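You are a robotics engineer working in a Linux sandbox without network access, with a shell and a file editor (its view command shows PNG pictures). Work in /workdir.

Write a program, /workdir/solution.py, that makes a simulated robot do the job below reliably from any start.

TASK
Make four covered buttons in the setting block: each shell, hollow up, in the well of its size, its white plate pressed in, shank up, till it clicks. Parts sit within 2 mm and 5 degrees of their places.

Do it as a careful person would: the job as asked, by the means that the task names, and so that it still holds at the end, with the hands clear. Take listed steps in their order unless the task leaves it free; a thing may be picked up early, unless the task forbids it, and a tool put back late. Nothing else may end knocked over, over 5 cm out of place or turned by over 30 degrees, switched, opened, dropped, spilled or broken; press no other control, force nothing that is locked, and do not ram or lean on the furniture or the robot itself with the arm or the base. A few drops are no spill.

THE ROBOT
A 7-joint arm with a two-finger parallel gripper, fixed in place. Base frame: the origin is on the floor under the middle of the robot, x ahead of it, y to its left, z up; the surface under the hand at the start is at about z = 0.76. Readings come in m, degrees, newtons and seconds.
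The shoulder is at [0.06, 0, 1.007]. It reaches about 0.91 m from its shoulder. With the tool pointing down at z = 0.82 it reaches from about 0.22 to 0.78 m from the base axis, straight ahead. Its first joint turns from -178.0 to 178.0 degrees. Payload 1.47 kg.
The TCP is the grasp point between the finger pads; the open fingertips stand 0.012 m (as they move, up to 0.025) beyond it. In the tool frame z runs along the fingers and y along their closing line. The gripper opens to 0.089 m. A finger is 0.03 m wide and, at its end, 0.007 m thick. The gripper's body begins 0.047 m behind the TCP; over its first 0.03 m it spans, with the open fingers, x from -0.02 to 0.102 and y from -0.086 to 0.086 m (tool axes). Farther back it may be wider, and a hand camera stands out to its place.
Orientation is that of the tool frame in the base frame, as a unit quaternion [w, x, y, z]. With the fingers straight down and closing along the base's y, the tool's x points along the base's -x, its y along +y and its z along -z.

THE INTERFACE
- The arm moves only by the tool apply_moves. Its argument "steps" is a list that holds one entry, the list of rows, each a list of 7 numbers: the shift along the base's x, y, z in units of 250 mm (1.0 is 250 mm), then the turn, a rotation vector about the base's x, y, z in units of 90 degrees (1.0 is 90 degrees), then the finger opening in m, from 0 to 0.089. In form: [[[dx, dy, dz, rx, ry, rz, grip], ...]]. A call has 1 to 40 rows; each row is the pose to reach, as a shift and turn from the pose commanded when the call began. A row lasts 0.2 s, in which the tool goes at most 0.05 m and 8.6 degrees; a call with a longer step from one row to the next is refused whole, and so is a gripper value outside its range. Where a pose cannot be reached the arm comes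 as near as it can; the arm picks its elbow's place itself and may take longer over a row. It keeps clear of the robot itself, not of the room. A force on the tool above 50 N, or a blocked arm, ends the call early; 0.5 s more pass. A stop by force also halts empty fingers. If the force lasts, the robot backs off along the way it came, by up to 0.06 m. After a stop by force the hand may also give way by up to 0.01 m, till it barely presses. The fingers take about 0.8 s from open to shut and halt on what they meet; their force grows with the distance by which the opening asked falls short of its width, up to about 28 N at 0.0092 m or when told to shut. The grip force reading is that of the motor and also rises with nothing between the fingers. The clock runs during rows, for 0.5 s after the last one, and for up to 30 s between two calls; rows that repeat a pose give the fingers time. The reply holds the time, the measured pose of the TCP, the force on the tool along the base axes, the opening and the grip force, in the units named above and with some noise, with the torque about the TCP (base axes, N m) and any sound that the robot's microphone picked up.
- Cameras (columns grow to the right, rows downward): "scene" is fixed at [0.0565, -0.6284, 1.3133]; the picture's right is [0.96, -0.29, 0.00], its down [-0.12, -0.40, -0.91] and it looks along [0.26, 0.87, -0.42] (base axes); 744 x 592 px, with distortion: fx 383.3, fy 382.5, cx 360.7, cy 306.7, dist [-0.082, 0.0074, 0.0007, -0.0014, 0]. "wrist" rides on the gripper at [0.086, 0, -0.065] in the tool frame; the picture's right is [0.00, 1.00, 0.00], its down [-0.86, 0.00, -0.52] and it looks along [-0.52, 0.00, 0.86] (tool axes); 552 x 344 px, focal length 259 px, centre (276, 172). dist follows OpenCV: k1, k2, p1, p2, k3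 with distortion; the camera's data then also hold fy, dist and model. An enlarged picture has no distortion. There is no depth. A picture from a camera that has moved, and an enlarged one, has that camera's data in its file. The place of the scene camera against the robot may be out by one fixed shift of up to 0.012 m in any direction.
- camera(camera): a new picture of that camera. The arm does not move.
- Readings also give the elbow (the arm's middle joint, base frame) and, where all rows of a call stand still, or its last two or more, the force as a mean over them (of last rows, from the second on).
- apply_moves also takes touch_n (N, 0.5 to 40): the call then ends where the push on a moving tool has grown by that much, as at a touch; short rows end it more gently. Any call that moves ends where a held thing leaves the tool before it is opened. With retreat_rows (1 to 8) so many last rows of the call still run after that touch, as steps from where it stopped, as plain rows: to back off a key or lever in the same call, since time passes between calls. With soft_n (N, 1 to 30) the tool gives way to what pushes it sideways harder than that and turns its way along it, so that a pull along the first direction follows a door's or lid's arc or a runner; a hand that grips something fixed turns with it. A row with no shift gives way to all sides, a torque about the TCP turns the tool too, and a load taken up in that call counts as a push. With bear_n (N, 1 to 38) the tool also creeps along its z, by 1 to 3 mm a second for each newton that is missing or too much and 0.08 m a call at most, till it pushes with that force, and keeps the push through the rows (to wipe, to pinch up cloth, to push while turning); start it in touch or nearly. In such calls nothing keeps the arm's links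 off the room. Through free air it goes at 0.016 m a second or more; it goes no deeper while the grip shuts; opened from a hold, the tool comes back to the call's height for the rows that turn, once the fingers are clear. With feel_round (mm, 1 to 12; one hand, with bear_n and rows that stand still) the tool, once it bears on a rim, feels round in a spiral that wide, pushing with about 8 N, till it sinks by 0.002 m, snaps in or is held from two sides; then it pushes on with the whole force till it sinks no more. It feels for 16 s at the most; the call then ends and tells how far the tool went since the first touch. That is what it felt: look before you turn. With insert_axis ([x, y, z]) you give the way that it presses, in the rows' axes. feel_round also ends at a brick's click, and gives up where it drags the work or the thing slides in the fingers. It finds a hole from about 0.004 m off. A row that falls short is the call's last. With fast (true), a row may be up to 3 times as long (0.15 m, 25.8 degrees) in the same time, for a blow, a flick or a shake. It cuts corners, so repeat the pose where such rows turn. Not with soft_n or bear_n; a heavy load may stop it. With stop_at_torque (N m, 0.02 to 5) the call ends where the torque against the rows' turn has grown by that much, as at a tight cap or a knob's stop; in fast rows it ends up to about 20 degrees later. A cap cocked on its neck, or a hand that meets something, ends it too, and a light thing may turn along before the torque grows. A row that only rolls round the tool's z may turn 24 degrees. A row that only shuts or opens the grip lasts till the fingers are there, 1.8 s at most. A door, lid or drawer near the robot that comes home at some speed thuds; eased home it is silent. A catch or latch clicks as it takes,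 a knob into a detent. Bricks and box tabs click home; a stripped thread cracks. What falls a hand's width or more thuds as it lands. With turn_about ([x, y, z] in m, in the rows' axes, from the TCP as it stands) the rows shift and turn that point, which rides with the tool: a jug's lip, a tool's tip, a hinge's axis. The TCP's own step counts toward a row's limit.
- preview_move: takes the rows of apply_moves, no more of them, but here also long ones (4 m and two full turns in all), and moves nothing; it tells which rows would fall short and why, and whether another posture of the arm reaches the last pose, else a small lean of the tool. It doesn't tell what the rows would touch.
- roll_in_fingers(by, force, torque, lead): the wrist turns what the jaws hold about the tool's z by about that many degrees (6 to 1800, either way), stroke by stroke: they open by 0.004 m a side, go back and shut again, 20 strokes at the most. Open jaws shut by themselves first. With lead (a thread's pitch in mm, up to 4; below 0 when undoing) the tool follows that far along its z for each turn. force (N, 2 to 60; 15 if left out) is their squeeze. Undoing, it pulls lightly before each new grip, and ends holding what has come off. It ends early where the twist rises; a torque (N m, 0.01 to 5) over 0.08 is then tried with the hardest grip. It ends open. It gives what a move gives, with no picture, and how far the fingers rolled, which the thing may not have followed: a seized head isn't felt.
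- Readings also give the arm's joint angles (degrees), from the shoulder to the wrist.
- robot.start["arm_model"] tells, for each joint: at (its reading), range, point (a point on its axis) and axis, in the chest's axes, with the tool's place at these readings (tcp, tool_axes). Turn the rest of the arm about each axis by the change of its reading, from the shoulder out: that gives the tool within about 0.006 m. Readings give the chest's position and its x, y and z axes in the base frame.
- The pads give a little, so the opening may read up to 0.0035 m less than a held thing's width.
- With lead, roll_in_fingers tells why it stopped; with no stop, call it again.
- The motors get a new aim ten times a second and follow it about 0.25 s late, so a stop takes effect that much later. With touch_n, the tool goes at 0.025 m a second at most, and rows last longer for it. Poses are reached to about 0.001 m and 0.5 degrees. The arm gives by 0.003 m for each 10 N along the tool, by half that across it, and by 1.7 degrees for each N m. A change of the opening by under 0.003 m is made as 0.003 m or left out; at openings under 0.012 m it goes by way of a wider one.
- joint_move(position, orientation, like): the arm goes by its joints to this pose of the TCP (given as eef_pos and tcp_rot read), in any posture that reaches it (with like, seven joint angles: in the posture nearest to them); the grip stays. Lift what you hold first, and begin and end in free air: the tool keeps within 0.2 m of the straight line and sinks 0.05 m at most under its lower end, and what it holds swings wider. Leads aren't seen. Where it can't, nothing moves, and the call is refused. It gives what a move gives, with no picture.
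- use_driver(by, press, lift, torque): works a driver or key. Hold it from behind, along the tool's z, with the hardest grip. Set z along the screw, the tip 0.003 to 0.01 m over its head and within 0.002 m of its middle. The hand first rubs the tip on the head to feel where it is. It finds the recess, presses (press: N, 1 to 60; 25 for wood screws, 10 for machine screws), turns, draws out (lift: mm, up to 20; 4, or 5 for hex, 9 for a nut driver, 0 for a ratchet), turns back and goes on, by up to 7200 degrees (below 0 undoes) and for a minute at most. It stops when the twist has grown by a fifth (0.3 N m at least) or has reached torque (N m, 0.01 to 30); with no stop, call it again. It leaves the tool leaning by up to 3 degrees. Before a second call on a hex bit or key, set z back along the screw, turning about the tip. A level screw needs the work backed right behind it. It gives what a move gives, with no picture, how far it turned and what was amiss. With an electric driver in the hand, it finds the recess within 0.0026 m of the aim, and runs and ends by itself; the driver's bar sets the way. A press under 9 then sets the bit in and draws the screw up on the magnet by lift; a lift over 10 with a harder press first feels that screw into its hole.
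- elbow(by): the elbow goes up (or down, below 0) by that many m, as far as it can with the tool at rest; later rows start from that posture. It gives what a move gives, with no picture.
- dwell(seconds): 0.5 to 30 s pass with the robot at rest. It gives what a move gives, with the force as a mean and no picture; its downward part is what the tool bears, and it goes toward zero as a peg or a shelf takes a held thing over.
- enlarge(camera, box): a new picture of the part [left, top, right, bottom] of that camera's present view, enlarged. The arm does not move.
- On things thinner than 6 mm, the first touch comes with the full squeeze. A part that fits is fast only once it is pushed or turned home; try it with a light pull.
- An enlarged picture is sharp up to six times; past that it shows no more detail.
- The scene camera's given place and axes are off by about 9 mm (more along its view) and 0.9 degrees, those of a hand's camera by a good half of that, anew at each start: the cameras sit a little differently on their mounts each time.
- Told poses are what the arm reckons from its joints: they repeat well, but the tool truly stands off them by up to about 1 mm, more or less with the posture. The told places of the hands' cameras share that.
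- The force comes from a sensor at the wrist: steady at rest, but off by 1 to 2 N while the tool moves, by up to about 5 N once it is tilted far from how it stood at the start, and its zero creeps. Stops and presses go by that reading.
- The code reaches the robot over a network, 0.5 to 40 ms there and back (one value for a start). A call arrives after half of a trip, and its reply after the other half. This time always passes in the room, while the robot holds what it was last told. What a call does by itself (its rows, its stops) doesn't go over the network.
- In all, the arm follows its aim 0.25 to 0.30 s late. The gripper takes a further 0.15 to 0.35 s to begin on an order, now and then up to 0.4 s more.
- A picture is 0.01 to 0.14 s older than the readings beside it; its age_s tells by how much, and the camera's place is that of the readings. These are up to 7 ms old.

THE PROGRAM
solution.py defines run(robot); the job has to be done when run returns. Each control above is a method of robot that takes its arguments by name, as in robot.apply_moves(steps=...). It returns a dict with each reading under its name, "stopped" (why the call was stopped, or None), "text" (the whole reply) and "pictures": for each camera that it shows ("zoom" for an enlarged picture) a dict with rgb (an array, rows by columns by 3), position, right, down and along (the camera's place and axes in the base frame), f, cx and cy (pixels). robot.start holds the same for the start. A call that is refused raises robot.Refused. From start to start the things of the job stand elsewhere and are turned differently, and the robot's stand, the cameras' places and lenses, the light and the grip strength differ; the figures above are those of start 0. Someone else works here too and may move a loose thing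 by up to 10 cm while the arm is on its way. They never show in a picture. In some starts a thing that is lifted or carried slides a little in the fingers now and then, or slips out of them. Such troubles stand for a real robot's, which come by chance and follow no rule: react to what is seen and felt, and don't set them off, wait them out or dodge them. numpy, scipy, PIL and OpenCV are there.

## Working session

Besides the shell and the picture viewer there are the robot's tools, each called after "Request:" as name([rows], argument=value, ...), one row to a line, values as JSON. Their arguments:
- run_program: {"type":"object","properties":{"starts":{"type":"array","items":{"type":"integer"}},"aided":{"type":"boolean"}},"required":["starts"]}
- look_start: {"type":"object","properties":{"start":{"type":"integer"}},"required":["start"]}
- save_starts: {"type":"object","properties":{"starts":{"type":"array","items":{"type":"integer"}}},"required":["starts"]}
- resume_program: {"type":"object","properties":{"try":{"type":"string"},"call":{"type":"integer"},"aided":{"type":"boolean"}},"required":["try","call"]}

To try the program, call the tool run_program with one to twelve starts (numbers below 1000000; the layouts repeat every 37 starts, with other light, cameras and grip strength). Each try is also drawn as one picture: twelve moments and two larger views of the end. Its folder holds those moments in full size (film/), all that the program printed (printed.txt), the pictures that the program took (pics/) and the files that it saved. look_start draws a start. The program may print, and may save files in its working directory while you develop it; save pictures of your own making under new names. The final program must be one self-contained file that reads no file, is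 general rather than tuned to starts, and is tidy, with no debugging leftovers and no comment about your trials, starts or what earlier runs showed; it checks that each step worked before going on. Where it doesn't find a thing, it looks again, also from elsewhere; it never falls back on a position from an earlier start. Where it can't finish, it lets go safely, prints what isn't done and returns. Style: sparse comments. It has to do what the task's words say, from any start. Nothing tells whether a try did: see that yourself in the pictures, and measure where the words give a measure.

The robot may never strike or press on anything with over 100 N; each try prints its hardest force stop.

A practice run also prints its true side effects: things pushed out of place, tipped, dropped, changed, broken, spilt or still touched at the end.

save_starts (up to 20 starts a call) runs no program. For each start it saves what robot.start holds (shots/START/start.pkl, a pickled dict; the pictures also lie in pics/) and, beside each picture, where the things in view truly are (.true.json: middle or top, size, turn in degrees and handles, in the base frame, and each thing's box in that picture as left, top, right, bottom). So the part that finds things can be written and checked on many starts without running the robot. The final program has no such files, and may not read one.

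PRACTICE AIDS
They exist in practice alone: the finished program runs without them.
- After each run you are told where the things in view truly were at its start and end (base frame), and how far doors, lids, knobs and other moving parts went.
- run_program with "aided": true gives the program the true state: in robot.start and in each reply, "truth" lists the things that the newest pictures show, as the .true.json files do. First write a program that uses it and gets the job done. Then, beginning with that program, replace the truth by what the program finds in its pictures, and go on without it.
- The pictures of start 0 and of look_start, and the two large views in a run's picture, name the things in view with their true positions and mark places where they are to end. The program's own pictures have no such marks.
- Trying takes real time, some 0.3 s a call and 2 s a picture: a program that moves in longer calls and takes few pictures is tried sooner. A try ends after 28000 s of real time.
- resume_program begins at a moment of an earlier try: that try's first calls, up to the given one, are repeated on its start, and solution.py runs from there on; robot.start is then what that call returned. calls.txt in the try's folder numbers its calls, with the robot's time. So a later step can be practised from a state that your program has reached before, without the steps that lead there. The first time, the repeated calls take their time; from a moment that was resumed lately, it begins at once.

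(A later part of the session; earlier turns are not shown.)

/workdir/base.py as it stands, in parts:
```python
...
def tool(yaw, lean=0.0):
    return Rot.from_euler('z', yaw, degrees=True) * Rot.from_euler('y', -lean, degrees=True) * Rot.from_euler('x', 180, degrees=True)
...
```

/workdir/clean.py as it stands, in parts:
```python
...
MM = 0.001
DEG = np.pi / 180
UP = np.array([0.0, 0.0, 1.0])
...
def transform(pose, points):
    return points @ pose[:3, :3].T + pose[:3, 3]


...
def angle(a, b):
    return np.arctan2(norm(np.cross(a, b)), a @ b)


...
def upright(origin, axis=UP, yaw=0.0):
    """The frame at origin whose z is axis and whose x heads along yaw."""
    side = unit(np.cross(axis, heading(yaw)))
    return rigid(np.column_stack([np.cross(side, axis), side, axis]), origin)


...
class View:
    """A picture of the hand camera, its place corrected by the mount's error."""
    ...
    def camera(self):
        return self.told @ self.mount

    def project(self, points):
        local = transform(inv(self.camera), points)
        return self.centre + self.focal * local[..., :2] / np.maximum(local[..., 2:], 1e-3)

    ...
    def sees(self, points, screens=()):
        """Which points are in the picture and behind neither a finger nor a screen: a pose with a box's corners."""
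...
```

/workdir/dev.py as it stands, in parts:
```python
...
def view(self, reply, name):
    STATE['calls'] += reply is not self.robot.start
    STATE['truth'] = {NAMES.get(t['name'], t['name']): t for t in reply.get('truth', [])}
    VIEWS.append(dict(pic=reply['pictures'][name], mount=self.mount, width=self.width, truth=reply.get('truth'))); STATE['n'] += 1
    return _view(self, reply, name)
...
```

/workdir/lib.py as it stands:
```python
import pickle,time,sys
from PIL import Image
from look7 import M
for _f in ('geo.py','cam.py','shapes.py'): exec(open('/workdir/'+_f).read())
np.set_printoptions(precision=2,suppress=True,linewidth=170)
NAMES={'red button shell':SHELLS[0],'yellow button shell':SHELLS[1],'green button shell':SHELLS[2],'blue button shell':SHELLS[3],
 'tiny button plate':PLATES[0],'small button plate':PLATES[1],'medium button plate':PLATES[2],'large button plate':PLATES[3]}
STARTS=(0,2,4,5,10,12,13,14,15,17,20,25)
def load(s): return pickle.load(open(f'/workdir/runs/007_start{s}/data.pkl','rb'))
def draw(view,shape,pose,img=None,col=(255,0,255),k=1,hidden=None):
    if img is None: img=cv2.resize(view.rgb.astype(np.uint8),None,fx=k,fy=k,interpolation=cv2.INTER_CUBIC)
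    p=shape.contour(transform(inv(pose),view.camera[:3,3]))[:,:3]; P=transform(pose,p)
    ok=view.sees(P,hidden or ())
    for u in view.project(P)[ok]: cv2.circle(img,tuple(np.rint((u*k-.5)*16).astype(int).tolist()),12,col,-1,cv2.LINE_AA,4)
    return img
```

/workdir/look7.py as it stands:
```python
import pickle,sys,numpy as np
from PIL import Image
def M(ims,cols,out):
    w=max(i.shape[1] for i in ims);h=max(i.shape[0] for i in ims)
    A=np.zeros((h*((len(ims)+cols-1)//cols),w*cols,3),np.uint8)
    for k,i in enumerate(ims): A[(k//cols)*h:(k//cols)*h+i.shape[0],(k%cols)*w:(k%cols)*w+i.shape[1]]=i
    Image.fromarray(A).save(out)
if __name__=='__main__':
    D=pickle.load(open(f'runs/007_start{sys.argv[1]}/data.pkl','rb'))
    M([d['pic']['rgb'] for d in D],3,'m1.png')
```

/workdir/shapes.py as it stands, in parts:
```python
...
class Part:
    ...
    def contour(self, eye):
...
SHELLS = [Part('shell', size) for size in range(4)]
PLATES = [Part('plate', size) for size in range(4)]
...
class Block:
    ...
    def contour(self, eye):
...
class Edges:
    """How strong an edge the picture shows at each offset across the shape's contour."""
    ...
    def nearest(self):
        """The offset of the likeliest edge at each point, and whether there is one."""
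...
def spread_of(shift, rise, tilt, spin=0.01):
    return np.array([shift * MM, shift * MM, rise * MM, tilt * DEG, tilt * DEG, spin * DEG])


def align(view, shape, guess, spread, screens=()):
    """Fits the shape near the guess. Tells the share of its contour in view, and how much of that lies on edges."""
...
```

```bash
cd /workdir && grep -v "survey" runs/009_start7/log.txt | cut -c1-210
```

```text
[9 t10.7] find_block -> None [443.38 307.1  776.85]^0.3
[32 t39.5] solve_mount 6 left 0.17 ['0.90', '0.97', '0.99', '0.91', '0.83', '0.88']
[32 t39.5] calibrate -> None mount [ 4.15  3.45 -3.58] block [444.4  303.83 780.08]^0.2 TRUE [444. 304. 770.] foot 760 tilt 0
[38 t53.4] check_block -> True [444.41 304.07 780.45]^0.1 m 0.97
[40 t58.1] feel -> True [452.32 332.19 804.37] F [0.  0.1 0.6]
[41 t59.3] gauge_fingers -> None extra -0.15
[51 t69.5] measure S3 -> Fit([261.11 607.78 760.4 ] tilt 0.1 m 0.97 s 1.00) view13 moved [-0.3   0.13 -0.12] tilt 0.5 TRUE [261. 608. 766.] foot 760 tilt 0
[51 t69.5] examine S3 -> [261.11 607.78 760.4 ]^0.1 w 88.7 g 0.0 j [71, 23, 0, 113, 1, 21, -1]
[51 t69.5] plan_grip S3 -> (1.2512, [ 0.   -0.   28.59]^180.0, 0.0640) swing 0 r 0.640
[56 t75.6] measure S3 -> Fit([262.47 608.31 760.25] tilt 0.9 m 0.02 s 1.00) view14 moved [ 1.36  0.53 -0.14] tilt 0.7 TRUE [210. 585. 766.] foot 760 tilt 0
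[56 t75.6] pick S3 -> False w 64.0 g 0.0 j [71, 41, 1, 81, -1, 58, 0]
[68 t87.2] measure S3 -> Fit([210.23 585.06 760.64] tilt 1.0 m 0.97 s 1.00) view17 moved [-0.18  0.17 -0.45] tilt 0.7 TRUE [210. 585. 766.] foot 760 tilt 0
[68 t87.2] examine S3 -> [210.23 585.06 760.64]^1.0 w 88.7 g 0.2 j [68, 24, 4, 106, 15, 42, -60]
[68 t87.2] plan_grip S3 -> (1.3194, [ 0.   -0.   28.59]^180.0, 0.0640) swing 0 r 0.604
[73 t93.7] measure S3 -> Fit([210.45 585.05 760.64] tilt 0.2 m 1.00 s 1.00) view18 moved [ 0.22 -0.01 -0.  ] tilt 0.7 TRUE [210. 585. 766.] foot 760 tilt 0
[75 t99.4] feel -> False [210.55 584.9  788.79] F [ 0.1  0.4 -0.1]
[77 t102.3] pick S3 -> True w 51.1 g 10.4 j [76, 34, 0, 93, 1, 54, 0]
[79 t106.0] check_block -> True [445.   303.02 780.1 ]^0.1 m 0.90
[79 t106.0] carry_over S3 -> True w 51.1 g 11.1 j [55, 0, -14, 140, 1, 39, -1]
[80 t106.0] measure S3 -> Fit([368.34 263.92 807.92] tilt 0.3 m 0.89 s 0.89) view20 moved [-0.41 -0.21 -0.21] tilt 0.2 TRUE [368. 265. 814.] foot 808 tilt 0
[82 t110.6] feel -> True [370.32 264.59 805.38] F [ 0.3  0.  -0.1]
[84 t113.3] insert S3 -> True w 59.7 g 0.0 j [54, -1, -14, 140, 0, 41, -1]
[86 t114.7] measure S3 -> Fit([369.39 264.07 773.11] tilt 0.3 m 0.81 s 0.78) view21 moved [-0.06  0.07 -0.12] tilt 0.4 TRUE [369. 265. 780.] foot 774 tilt 0
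[86 t114.7] seated S3 -> True w 88.7 g 0.1 j [54, -1, -14, 140, 0, 41, -1]
[86 t114.7] place S3 -> None w 88.7 g 0.1 j [54, -1, -14, 140, 0, 41, -1]
[93 t121.3] measure P3 -> Fit([332.66 382.53 760.14] tilt 0.7 m 1.00 s 1.00) view23 moved [-0.32 -0.32 -1.82] tilt 0.5 TRUE [332. 383. 767.] foot 760 tilt 0
[93 t121.3] examine P3 -> [332.66 382.53 760.14]^0.7 w 88.7 g 0.1 j [60, -3, -5, 145, 0, 20, 0]
[93 t121.3] plan_grip P3 -> (0.9515, [ 5.   -0.   30.49]^180.0, 0.0240) swing 0 r 0.470
[98 t127.1] measure P3 -> Fit([332.94 382.28 759.94] tilt 0.4 m 0.86 s 1.00) view24 moved [ 0.28 -0.24 -0.19] tilt 0.4 TRUE [332. 383. 767.] foot 760 tilt 0
[100 t132.7] feel -> False [329.78 378.4  789.94] F [ 0.3  0.  -0.2]
[102 t136.4] pick P3 -> True w 11.6 g 16.8 j [52, 10, 2, 128, -1, 43, 0]
[104 t138.1] check_block -> True [445.   302.74 780.25]^0.1 m 0.90
[104 t138.1] carry_over P3 -> True w 11.6 g 17.1 j [44, -1, -4, 142, 0, 40, 0]
[105 t138.1] measure P3 -> Fit([368.46 262.04 808.06] tilt 7.5 m 0.93 s 0.61) view26 moved [-1.01 -0.45  0.12] tilt 7.4 TRUE [368. 263. 815.] foot 808 tilt 0
[107 t142.3] feel -> False [363.42 259.59 812.94] F [ 0.4 -0.1  2.1]
[109 t145.1] insert P3 -> True w 19.9 g 0.1 j [44, -7, -3, 148, -2, 32, 2]
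[111 t146.8] measure P3 -> Fit([368.94 264.24 782.72] tilt 0.0 m 1.00 s 1.00) view27 moved [-0.53  0.53 -0.7 ] tilt 0.1 TRUE [368. 265. 790.] foot 783 tilt 0
[111 t146.8] seated P3 -> True w 88.7 g 0.0 j [44, -7, -3, 148, -2, 32, 2]
[111 t146.8] place P3 -> None w 88.7 g 0.0 j [44, -7, -3, 148, -2, 32, 2]
[117 t152.5] check_block -> True [444.79 303.1  780.18]^0.1 m 0.84
[121 t158.5] feel -> True [369.8  263.99 820.77] F [ 0.2 -0.1  0.2]
[122 t159.9]    push [370.   264.19 820.67] [-1.12 -1.07  4.14] [-0.01, 0.02, 0.0]
[123 t161.4]    push [370.   264.29 820.57] [-1.48 -1.3   7.7 ] [-0.03, 0.04, 0.0]
[124 t163.2]    push [370.1  264.39 820.37] [-2.46 -1.99 13.54] [-0.05, 0.08, 0.01]
[125 t164.9]   !! None snap
[125 t164.9]    push [369.7  263.99 819.47] [-3.16 -4.89 18.16] [-0.09, 0.11, 0.03]
[126 t166.7] press P3 -> None w 0.0 g 21.3 j [43, -1, -2, 140, 0, 41, 0]
[133 t172.8] measure S2 -> Fit([141.64 453.79 760.47] tilt 0.2 m 0.99 s 1.00) view30 moved [-0.2   0.02 -0.55] tilt 0.6 TRUE [141. 454. 766.] foot 760 tilt 0
[133 t172.8] examine S2 -> [141.64 453.79 760.47]^0.2 w 88.3 g 0.1 j [74, -2, 6, 143, 1, 25, 0]
[133 t172.8] plan_grip S2 -> (1.3928, [ 0.   -0.   29.73]^180.0, 0.0560) swing 0 r 0.461
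[138 t178.6] measure S2 -> Fit([141.65 453.84 760.56] tilt 0.1 m 1.00 s 1.00) view31 moved [0.02 0.05 0.09] tilt 0.1 TRUE [141. 454. 766.] foot 760 tilt 0
[140 t184.1] feel -> False [141.62 453.95 790.34] F [ 0.4  0.3 -0.2]
[142 t186.8] pick S2 -> True w 43.5 g 11.2 j [77, 9, 3, 129, -1, 42, 0]
[144 t190.3] check_block -> True [444.58 303.63 780.36]^0.1 m 0.88
[144 t190.3] carry_over S2 -> True w 43.5 g 11.4 j [52, 12, -14, 126, 4, 44, -3]
[145 t190.3] measure S2 -> Fit([431.45 294.21 807.86] tilt 0.2 m 0.82 s 0.90) view33 moved [-0.34  0.19 -0.42] tilt 0.7 TRUE [431. 295. 814.] foot 807 tilt 0
[147 t195.1] feel -> True [432.8  295.71 806.27] F [ 0.6  0.2 -0.3]
[149 t198.3] insert S2 -> True w 52.1 g 0.0 j [55, 11, -17, 125, 5, 45, -4]
[151 t199.7] measure S2 -> Fit([431.9  295.04 773.57] tilt 0.7 m 0.80 s 0.78) view34 moved [-0.07 -0.22  0.19] tilt 0.6 TRUE [432. 296. 780.] foot 773 tilt 0
[151 t199.7] seated S2 -> True w 88.7 g 0.0 j [55, 11, -17, 125, 5, 45, -4]
[151 t199.7] place S2 -> None w 88.7 g 0.0 j [55, 11, -17, 125, 5, 45, -4]
[158 t205.0] measure P2 -> Fit([561.27 246.73 760.02] tilt 0.7 m 1.00 s 1.00) view36 moved [-0.46 -0.13 -1.82] tilt 0.9 TRUE [561. 247. 767.] foot 760 tilt 0
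[158 t205.0] examine P2 -> [561.27 246.73 760.02]^0.7 w 88.7 g 0.0 j [26, 11, 0, 127, 0, 24, 0]
[158 t205.0] plan_grip P2 -> (0.4574, [ 5.   -0.   30.49]^180.0, 0.0240) swing 0 r 0.559
[163 t211.0] measure P2 -> Fit([561.35 246.48 759.83] tilt 3.0 m 0.96 s 1.00) view37 moved [ 0.08 -0.25 -0.19] tilt 2.4 TRUE [561. 247. 767.] foot 760 tilt 0
[165 t216.7] feel -> False [556.85 243.78 790.97] F [0.4 0.1 0.1]
[167 t220.4] pick P2 -> True w 12.0 g 16.7 j [26, 24, 1, 107, 0, 49, 0]
[169 t222.4] check_block -> True [444.8  303.66 780.28]^0.1 m 0.91
[169 t222.4] carry_over P2 -> True w 12.0 g 16.8 j [32, 10, 7, 127, -2, 43, 2]
[170 t222.4] measure P2 -> Fit([431.45 293.51 807.43] tilt 0.2 m 0.47 s 0.68) view39 moved [-0.75 -0.21 -0.29] tilt 0.1 TRUE [431. 294. 815.] foot 808 tilt 0
[174 t228.7] feel -> True [428.61 291.75 813.97] F [0.4 0.3 0.3]
[176 t231.4] insert P2 -> True w 19.6 g 0.1 j [32, 9, 7, 126, -2, 45, 2]
[178 t233.2] measure P2 -> Fit([432.43 294.58 783.  ] tilt 0.5 m 1.00 s 1.00) view40 moved [ 0.24 -0.71 -0.29] tilt 0.4 TRUE [432. 295. 790.] foot 783 tilt 0
[178 t233.2] seated P2 -> True w 88.7 g 0.0 j [32, 9, 7, 126, -2, 45, 2]
[178 t233.2] place P2 -> None w 88.7 g 0.0 j [32, 9, 7, 126, -2, 45, 2]
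[184 t238.8] check_block -> True [444.61 303.58 780.27]^0.1 m 0.89
[187 t243.8] feel -> True [432.04 295.72 820.88] F [0.1 0.2 0.1]
[188 t245.2]    push [432.24 296.02 820.78] [-0.86 -0.49  3.33] [-0.06, 0.06, 0.01]
[189 t247.0]    push [432.34 296.42 820.58] [-1.83 -1.08  8.37] [-0.06, 0.12, 0.0]
[190 t248.7]    push [432.34 296.62 820.48] [-2.23 -1.26 11.69] [-0.09, 0.13, 0.01]
[191 t250.5]    push [432.34 296.72 820.28] [-3.15 -1.76 16.71] [-0.1, 0.13, 0.01]
[192 t252.2]    push [432.24 296.72 820.08] [-3.84 -2.28 21.71] [-0.11, 0.15, 0.01]
[193 t254.0]    push [431.74 296.62 819.88] [-3.2  -1.48 25.74] [-0.1, 0.14, 0.01]
[194 t255.8]   !! None snap
[194 t255.8]    push [431.54 296.32 819.08] [-4.76 -2.66 29.96] [-0.15, 0.2, 0.01]
[195 t257.5] press P2 -> None w 0.0 g 22.7 j [37, 11, 1, 126, 0, 44, 1]
[202 t264.9] measure S1 -> Fit([296.5  324.57 760.41] tilt 0.2 m 1.00 s 1.00) view43 moved [-0.42  0.01 -0.56] tilt 0.2 TRUE [296. 325. 766.] foot 760 tilt 0
[202 t264.9] examine S1 -> [296.5  324.57 760.41]^0.2 w 88.7 g 0.1 j [51, -6, 3, 143, 0, 38, 0]
[202 t264.9] plan_grip S1 -> (0.5920, [ 0.   -0.   30.61]^180.0, 0.0480) swing -20 r 0.402
[207 t270.8] measure S1 -> Fit([296.32 324.38 760.49] tilt 0.2 m 1.00 s 1.00) view44 moved [-0.18 -0.19  0.08] tilt 0.2 TRUE [296. 325. 766.] foot 760 tilt 0
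[209 t276.3] feel -> False [295.91 324.39 791.33] F [ 0.4  0.3 -0.5]
[211 t279.0] pick S1 -> True w 35.5 g 13.0 j [48, -1, 6, 142, 0, 39, 20]
[213 t281.4] check_block -> True [444.31 304.19 780.24]^0.1 m 0.88
[213 t281.4] carry_over S1 -> True w 35.5 g 13.7 j [41, 21, -4, 112, 2, 47, -1]
[214 t281.4] measure S1 -> Fit([487.69 322.18 807.85] tilt 0.6 m 0.92 s 0.89) view46 moved [-0.18  0.08 -0.75] tilt 0.4 TRUE [487. 323. 814.] foot 808 tilt 0
[217 t286.9] feel -> True [487.14 323.42 807.48] F [ 0.5  0.1 -0.2]
[219 t289.6] insert S1 -> True w 44.1 g 0.0 j [40, 21, -4, 110, 2, 49, -1]
[221 t290.9] measure S1 -> Fit([487.33 323.12 773.14] tilt 0.3 m 0.92 s 0.77) view47 moved [-0.1   0.12 -0.08] tilt 0.3 TRUE [487. 324. 780.] foot 773 tilt 0
[221 t290.9] seated S1 -> True w 88.7 g 0.2 j [40, 21, -4, 110, 2, 49, -1]
[221 t290.9] place S1 -> None w 88.7 g 0.2 j [40, 21, -4, 110, 2, 49, -1]
[228 t296.2] measure P1 -> Fit([529.89 140.49 760.19] tilt 0.9 m 1.00 s 1.00) view49 moved [-0.45 -0.1  -1.74] tilt 0.4 TRUE [529. 141. 767.] foot 760 tilt 0
[228 t296.2] examine P1 -> [529.89 140.49 760.19]^0.9 w 88.7 g 0.1 j [22, 0, -5, 142, 0, 21, 1]
[228 t296.2] plan_grip P1 -> (0.2905, [ 5.   -0.   30.49]^180.0, 0.0240) swing 0 r 0.490
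[233 t302.2] measure P1 -> Fit([530.29 140.02 760.22] tilt 3.0 m 1.00 s 1.00) view50 moved [ 0.39 -0.48  0.04] tilt 2.1 TRUE [529. 141. 767.] foot 760 tilt 0
[237 t309.5] feel -> False [525.74 138.12 790.68] F [0.4 0.2 0.1]
[239 t313.2] pick P1 -> True w 12.0 g 16.4 j [16, 13, 1, 123, 0, 44, 0]
[241 t315.6] check_block -> True [444.4  304.22 780.27]^0.1 m 0.90
[241 t315.6] carry_over P1 -> True w 12.0 g 16.5 j [28, 21, 10, 112, -5, 47, 3]
[242 t315.6] measure P1 -> Fit([487.1  323.33 808.55] tilt 1.3 m 0.89 s 0.40) view52 moved [-0.33 -0.1  -0.12] tilt 1.1 TRUE [486. 324. 815.] foot 808 tilt 0
[245 t320.7] feel -> False [484.45 320.42 814.08] F [ 0.  -0.3  2. ]
[247 t323.4] insert P1 -> True w 20.7 g 0.1 j [28, 21, 10, 110, -4, 52, 3]
[249 t325.2] measure P1 -> Fit([487.94 322.78 782.67] tilt 0.2 m 1.00 s 1.00) view53 moved [ 0.41 -0.21 -0.61] tilt 0.1 TRUE [487. 323. 790.] foot 783 tilt 0
[249 t325.2] seated P1 -> True w 88.3 g 0.1 j [28, 21, 10, 110, -4, 52, 3]
[249 t325.2] place P1 -> None w 88.3 g 0.1 j [28, 21, 10, 110, -4, 52, 3]
[255 t331.6] check_block -> True [444.28 304.24 780.31]^0.1 m 0.89
[257 t335.8] feel -> True [487.85 323.29 820.79] F [ 0.4 -0.1  0.7]
[258 t337.1]    push [488.05 323.49 820.69] [-0.59 -0.69  3.61] [0.01, 0.04, 0.02]
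[259 t338.9]    push [487.95 323.69 820.59] [-1.6  -1.24  8.17] [0.0, 0.08, 0.02]
[260 t340.6]    push [487.85 323.89 819.99] [-1.55 -1.2  11.05] [-0.01, 0.09, 0.02]
[261 t342.4]    push [487.95 323.99 819.89] [-3.64 -2.83 16.33] [-0.05, 0.16, 0.02]
[262 t344.1]    push [487.75 323.79 819.69] [-2.61 -1.78 19.82] [-0.02, 0.12, 0.02]
[263 t345.9]    push [487.55 323.99 819.59] [-2.69 -2.89 24.11] [-0.05, 0.13, 0.01]
[264 t347.7]   !! None snap
[264 t347.7]    push [487.25 323.59 818.79] [-4.45 -3.01 27.68] [-0.06, 0.16, 0.02]
[265 t349.4] press P1 -> None w 0.0 g 22.8 j [36, 21, 2, 112, -1, 48, 1]
[272 t355.7] measure S0 -> Fit([266.95 425.67 760.7 ] tilt 1.3 m 0.98 s 1.00) view56 moved [-0.33  0.15 -0.16] tilt 1.2 TRUE [267. 426. 766.] foot 760 tilt 0
[272 t355.7] examine S0 -> [266.95 425.67 760.7 ]^1.3 w 88.7 g 0.0 j [57, -3, 7, 145, 1, 21, 0]
[272 t355.7] plan_grip S0 -> (1.1183, [ 0.   -0.   31.19]^180.0, 0.0400) swing 0 r 0.473
[277 t361.6] measure S0 -> Fit([266.97 425.37 760.51] tilt 0.5 m 1.00 s 1.00) view57 moved [ 0.02 -0.3  -0.2 ] tilt 0.8 TRUE [267. 426. 766.] foot 760 tilt 0
[281 t369.1] feel -> False [267.13 425.99 791.62] F [ 0.5 -0.1 -0.5]
[283 t371.8] pick S0 -> True w 27.9 g 13.5 j [62, 11, 3, 126, -1, 43, 1]
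[285 t375.0] check_block -> True [443.25 304.21 780.25]^0.1 m 0.67
[285 t375.0] carry_over S0 -> True w 27.9 g 14.1 j [44, 31, -9, 96, 6, 53, -4]
[286 t375.0] measure S0 -> Fit([535.35 345.69 807.57] tilt 0.6 m 0.93 s 0.87) view59 moved [-0.55 -0.06 -0.92] tilt 0.7 TRUE [535. 346. 814.] foot 807 tilt 0
[290 t381.9] feel -> True [536.31 348.09 805.08] F [0.4 0.  0.6]
[292 t384.6] insert S0 -> True w 36.5 g 0.0 j [44, 31, -9, 96, 6, 55, -4]
[294 t386.4] measure S0 -> Fit([534.6  347.28 772.94] tilt 0.7 m 0.93 s 0.74) view60 moved [-0.29  0.56 -0.36] tilt 0.7 TRUE [535. 348. 780.] foot 773 tilt 0
[294 t386.4] seated S0 -> True w 88.3 g 0.2 j [44, 31, -9, 96, 6, 55, -4]
[294 t386.4] place S0 -> None w 88.3 g 0.2 j [44, 31, -9, 96, 6, 55, -4]
[301 t391.6] measure P0 -> Fit([622.95 279.54 760.56] tilt 1.1 m 1.00 s 1.00) view62 moved [-0.44 -0.06 -1.12] tilt 0.2 TRUE [622. 280. 767.] foot 760 tilt 0
[301 t391.6] examine P0 -> [622.95 279.54 760.56]^1.1 w 88.3 g 0.0 j [26, 20, 0, 117, 0, 20, 0]
[301 t391.6] plan_grip P0 -> (0.4609, [ 5.   -0.   30.49]^180.0, 0.0240) swing 0 r 0.629
[306 t397.8] measure P0 -> Fit([622.99 279.21 760.3 ] tilt 0.6 m 0.70 s 1.00) view63 moved [ 0.04 -0.33 -0.26] tilt 0.8 TRUE [622. 280. 767.] foot 760 tilt 0
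[308 t403.4] feel -> False [618.64 277.19 791.29] F [ 0.7  0.2 -0.5]
[310 t406.2] pick P0 -> True w 11.6 g 18.8 j [26, 37, 1, 86, 0, 57, 0]
[312 t407.9] check_block -> True [443.39 304.23 780.11]^0.1 m 0.77
[312 t407.9] carry_over P0 -> True w 11.6 g 19.1 j [32, 30, 5, 99, -2, 52, 1]
[313 t407.9] measure P0 -> Fit([534.52 346.63 806.82] tilt 1.8 m 1.00 s 0.22) view65 moved [-0.74 -0.17 -1.29] tilt 1.7 TRUE [535. 348. 815.] foot 808 tilt 0
[315 t411.8] feel -> False [532.86 345.   815.14] F [ 0.7  0.2 -0.1]
[317 t414.5] insert P0 -> True w 19.6 g 0.0 j [32, 30, 5, 95, -3, 57, 2]
[319 t416.3] measure P0 -> Fit([535.64 346.86 782.55] tilt 0.6 m 1.00 s 1.00) view66 moved [ 0.6   0.13 -0.63] tilt 0.7 TRUE [536. 348. 790.] foot 783 tilt 0
[319 t416.3] seated P0 -> True w 88.7 g 0.1 j [32, 30, 5, 95, -3, 57, 2]
[319 t416.3] place P0 -> None w 88.7 g 0.1 j [32, 30, 5, 95, -3, 57, 2]
[325 t421.9] check_block -> True [443.47 304.61 780.35]^0.1 m 0.82
[327 t426.1] feel -> True [535.71 347.31 820.67] F [0.7 0.2 0.5]
[328 t427.5]    push [535.91 347.41 820.47] [ 0.38 -0.05  2.89] [-0.03, 0.09, 0.01]
[329 t429.3]    push [536.21 347.61 820.27] [-0.62 -0.59  6.98] [-0.05, 0.13, 0.01]
[330 t431.0]    push [536.11 347.71 820.17] [-0.88 -0.55  9.69] [-0.05, 0.14, 0.01]
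[331 t432.8]    push [536.41 347.71 819.97] [-3.11 -2.15 14.62] [-0.1, 0.19, 0.01]
[332 t434.6]    push [536.11 347.81 819.87] [-2.53 -2.74 18.46] [-0.11, 0.18, 0.01]
[333 t436.3]    push [535.91 347.71 819.77] [-1.75 -1.93 21.49] [-0.07, 0.16, 0.01]
[334 t438.1]   !! None snap
[334 t438.1]    push [535.61 347.31 818.87] [-2.88 -2.69 24.58] [-0.1, 0.19, 0.01]
[335 t439.8] press P0 -> None w 0.0 g 21.4 j [35, 30, 2, 98, -1, 53, 1]
```

View /workdir/runs/009_start7/film.png

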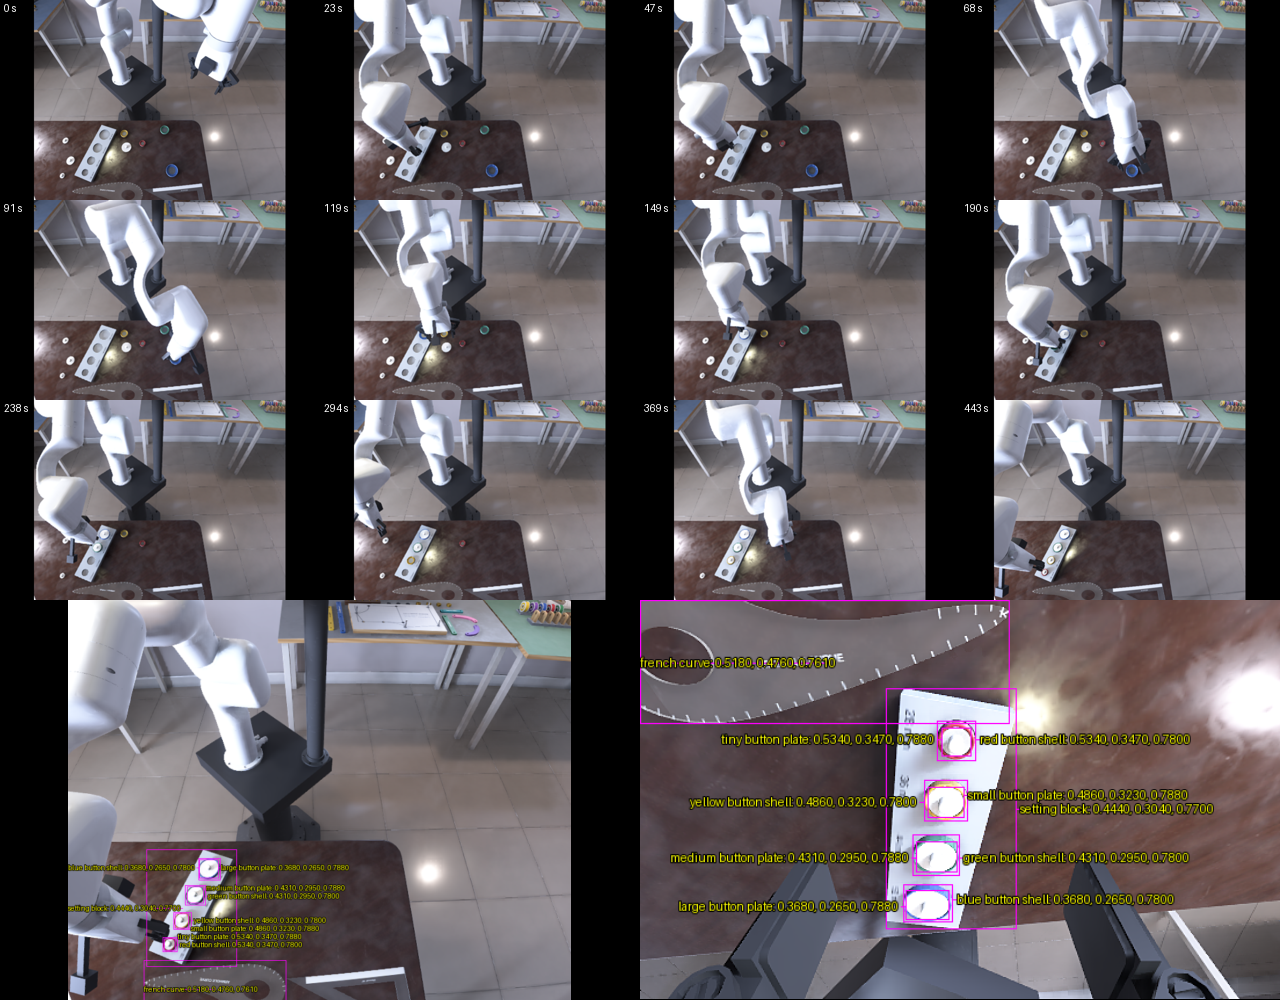

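```bash
cd /workdir && cat > t12.py <<'E'
from lib import *
V=pickle.load(open('runs/009_start7/views.pkl','rb'))
ims=[]
for k,part,p in((26,PLATES[3],[369.3,262.4,808]),(39,PLATES[2],[432,293.7,807.7]),(52,PLATES[1],[487.3,323.4,808.6]),(65,PLATES[0],[535.2,346.8,808])):
    d=V[k]; v=View(d['pic'],d['mount'],d['width'])
    g=upright(np.array(p)*MM,UP,np.arctan2(v.tool[1,0],v.tool[0,0]))
    ims.append(v.rgb.astype(np.uint8)); ims.append(draw(v,part,g))
    f=align(v,part,g,np.array([1.5*MM,.5*MM,1.5*MM,.5*DEG,3*DEG,1e-4])); print(f.match,transform(inv(g),f.place)/MM,angle(f.axis,UP)/DEG); ims.append(draw(v,part,f.pose))
M(ims,3,'m1.png')
E
python3 t12.py
```

```text
0.5434782608695652 [-0.46  0.27 -0.21] 0.29337769517338425
0.46938775510204084 [-0.53  0.17 -0.25] 0.07414610578563657
0.7857142857142857 [-0.16 -0.01 -0.01] 1.2892750688493495
0.9230769230769231 [-0.62  0.08 -1.11] 1.6046878977156214
```

View /workdir/m1.png

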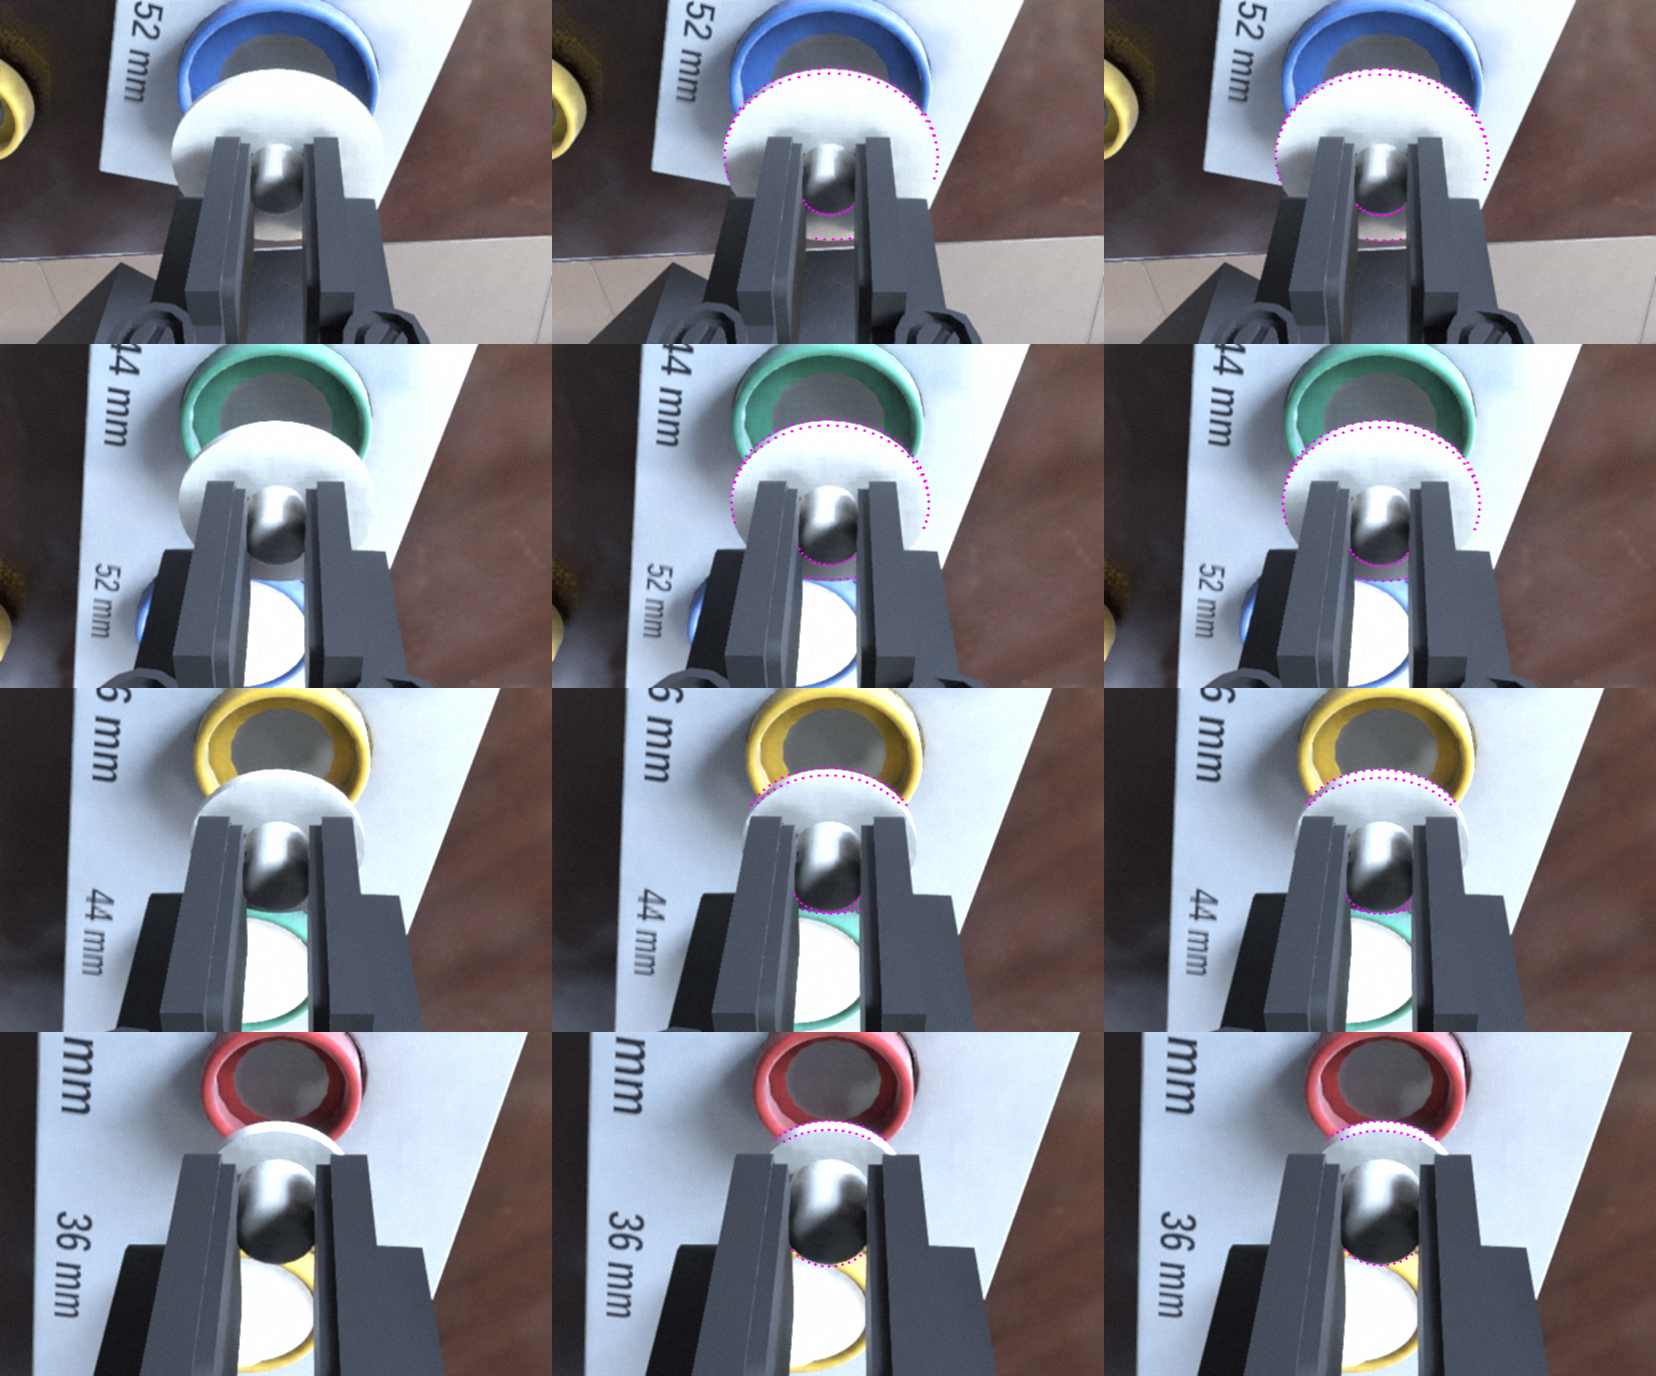

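```bash
cd /workdir && cat >> lib.py <<'E'
def show(view,shape,pose,screens=(),k=2):
    e=Edges(view,shape,pose,.7*MM,screens); o,f=e.nearest(); on=f&(abs(o)<e.tolerance)
    c=shape.contour(transform(inv(pose),view.camera[:3,3])); P=transform(pose,c[:,:3]); P=P[view.sees(P,screens)]
    img=cv2.resize(view.rgb.astype(np.uint8),None,fx=k,fy=k,interpolation=cv2.INTER_CUBIC)
    for u,a,s in zip(view.project(P),on,e.sure): cv2.circle(img,tuple(np.rint((u*k-.5)*16).astype(int).tolist()),10+6*k,(0,255,0) if a else (255,0,0) if s else (255,160,0),-1,cv2.LINE_AA,4)
    return img
def views(run): return [View(d['pic'],d['mount'],d['width']) for d in pickle.load(open(f'/workdir/runs/{run}/views.pkl','rb'))]
E
cat > t13.py <<'E'
from lib import *
V=views('009_start7'); B=upright(np.array([444.4,303.8,780.2])*MM,UP,-153.38*DEG); ims=[]
for k,n in((58,3),(64,4)):
    b=Block(set(SHELLS[4-n:]+PLATES[1:])); f=align(V[k],b,B,spread_of(1.5,.7,.2,.5)); print(f.match,f.place/MM); ims.append(show(V[k],b,f.pose))
M(ims,1,'m1.png')
E
python3 t13.py
```

```text
0.5925925925925926 [443.22 304.11 780.12]
0.7027027027027027 [443.53 304.1  780.17]
```

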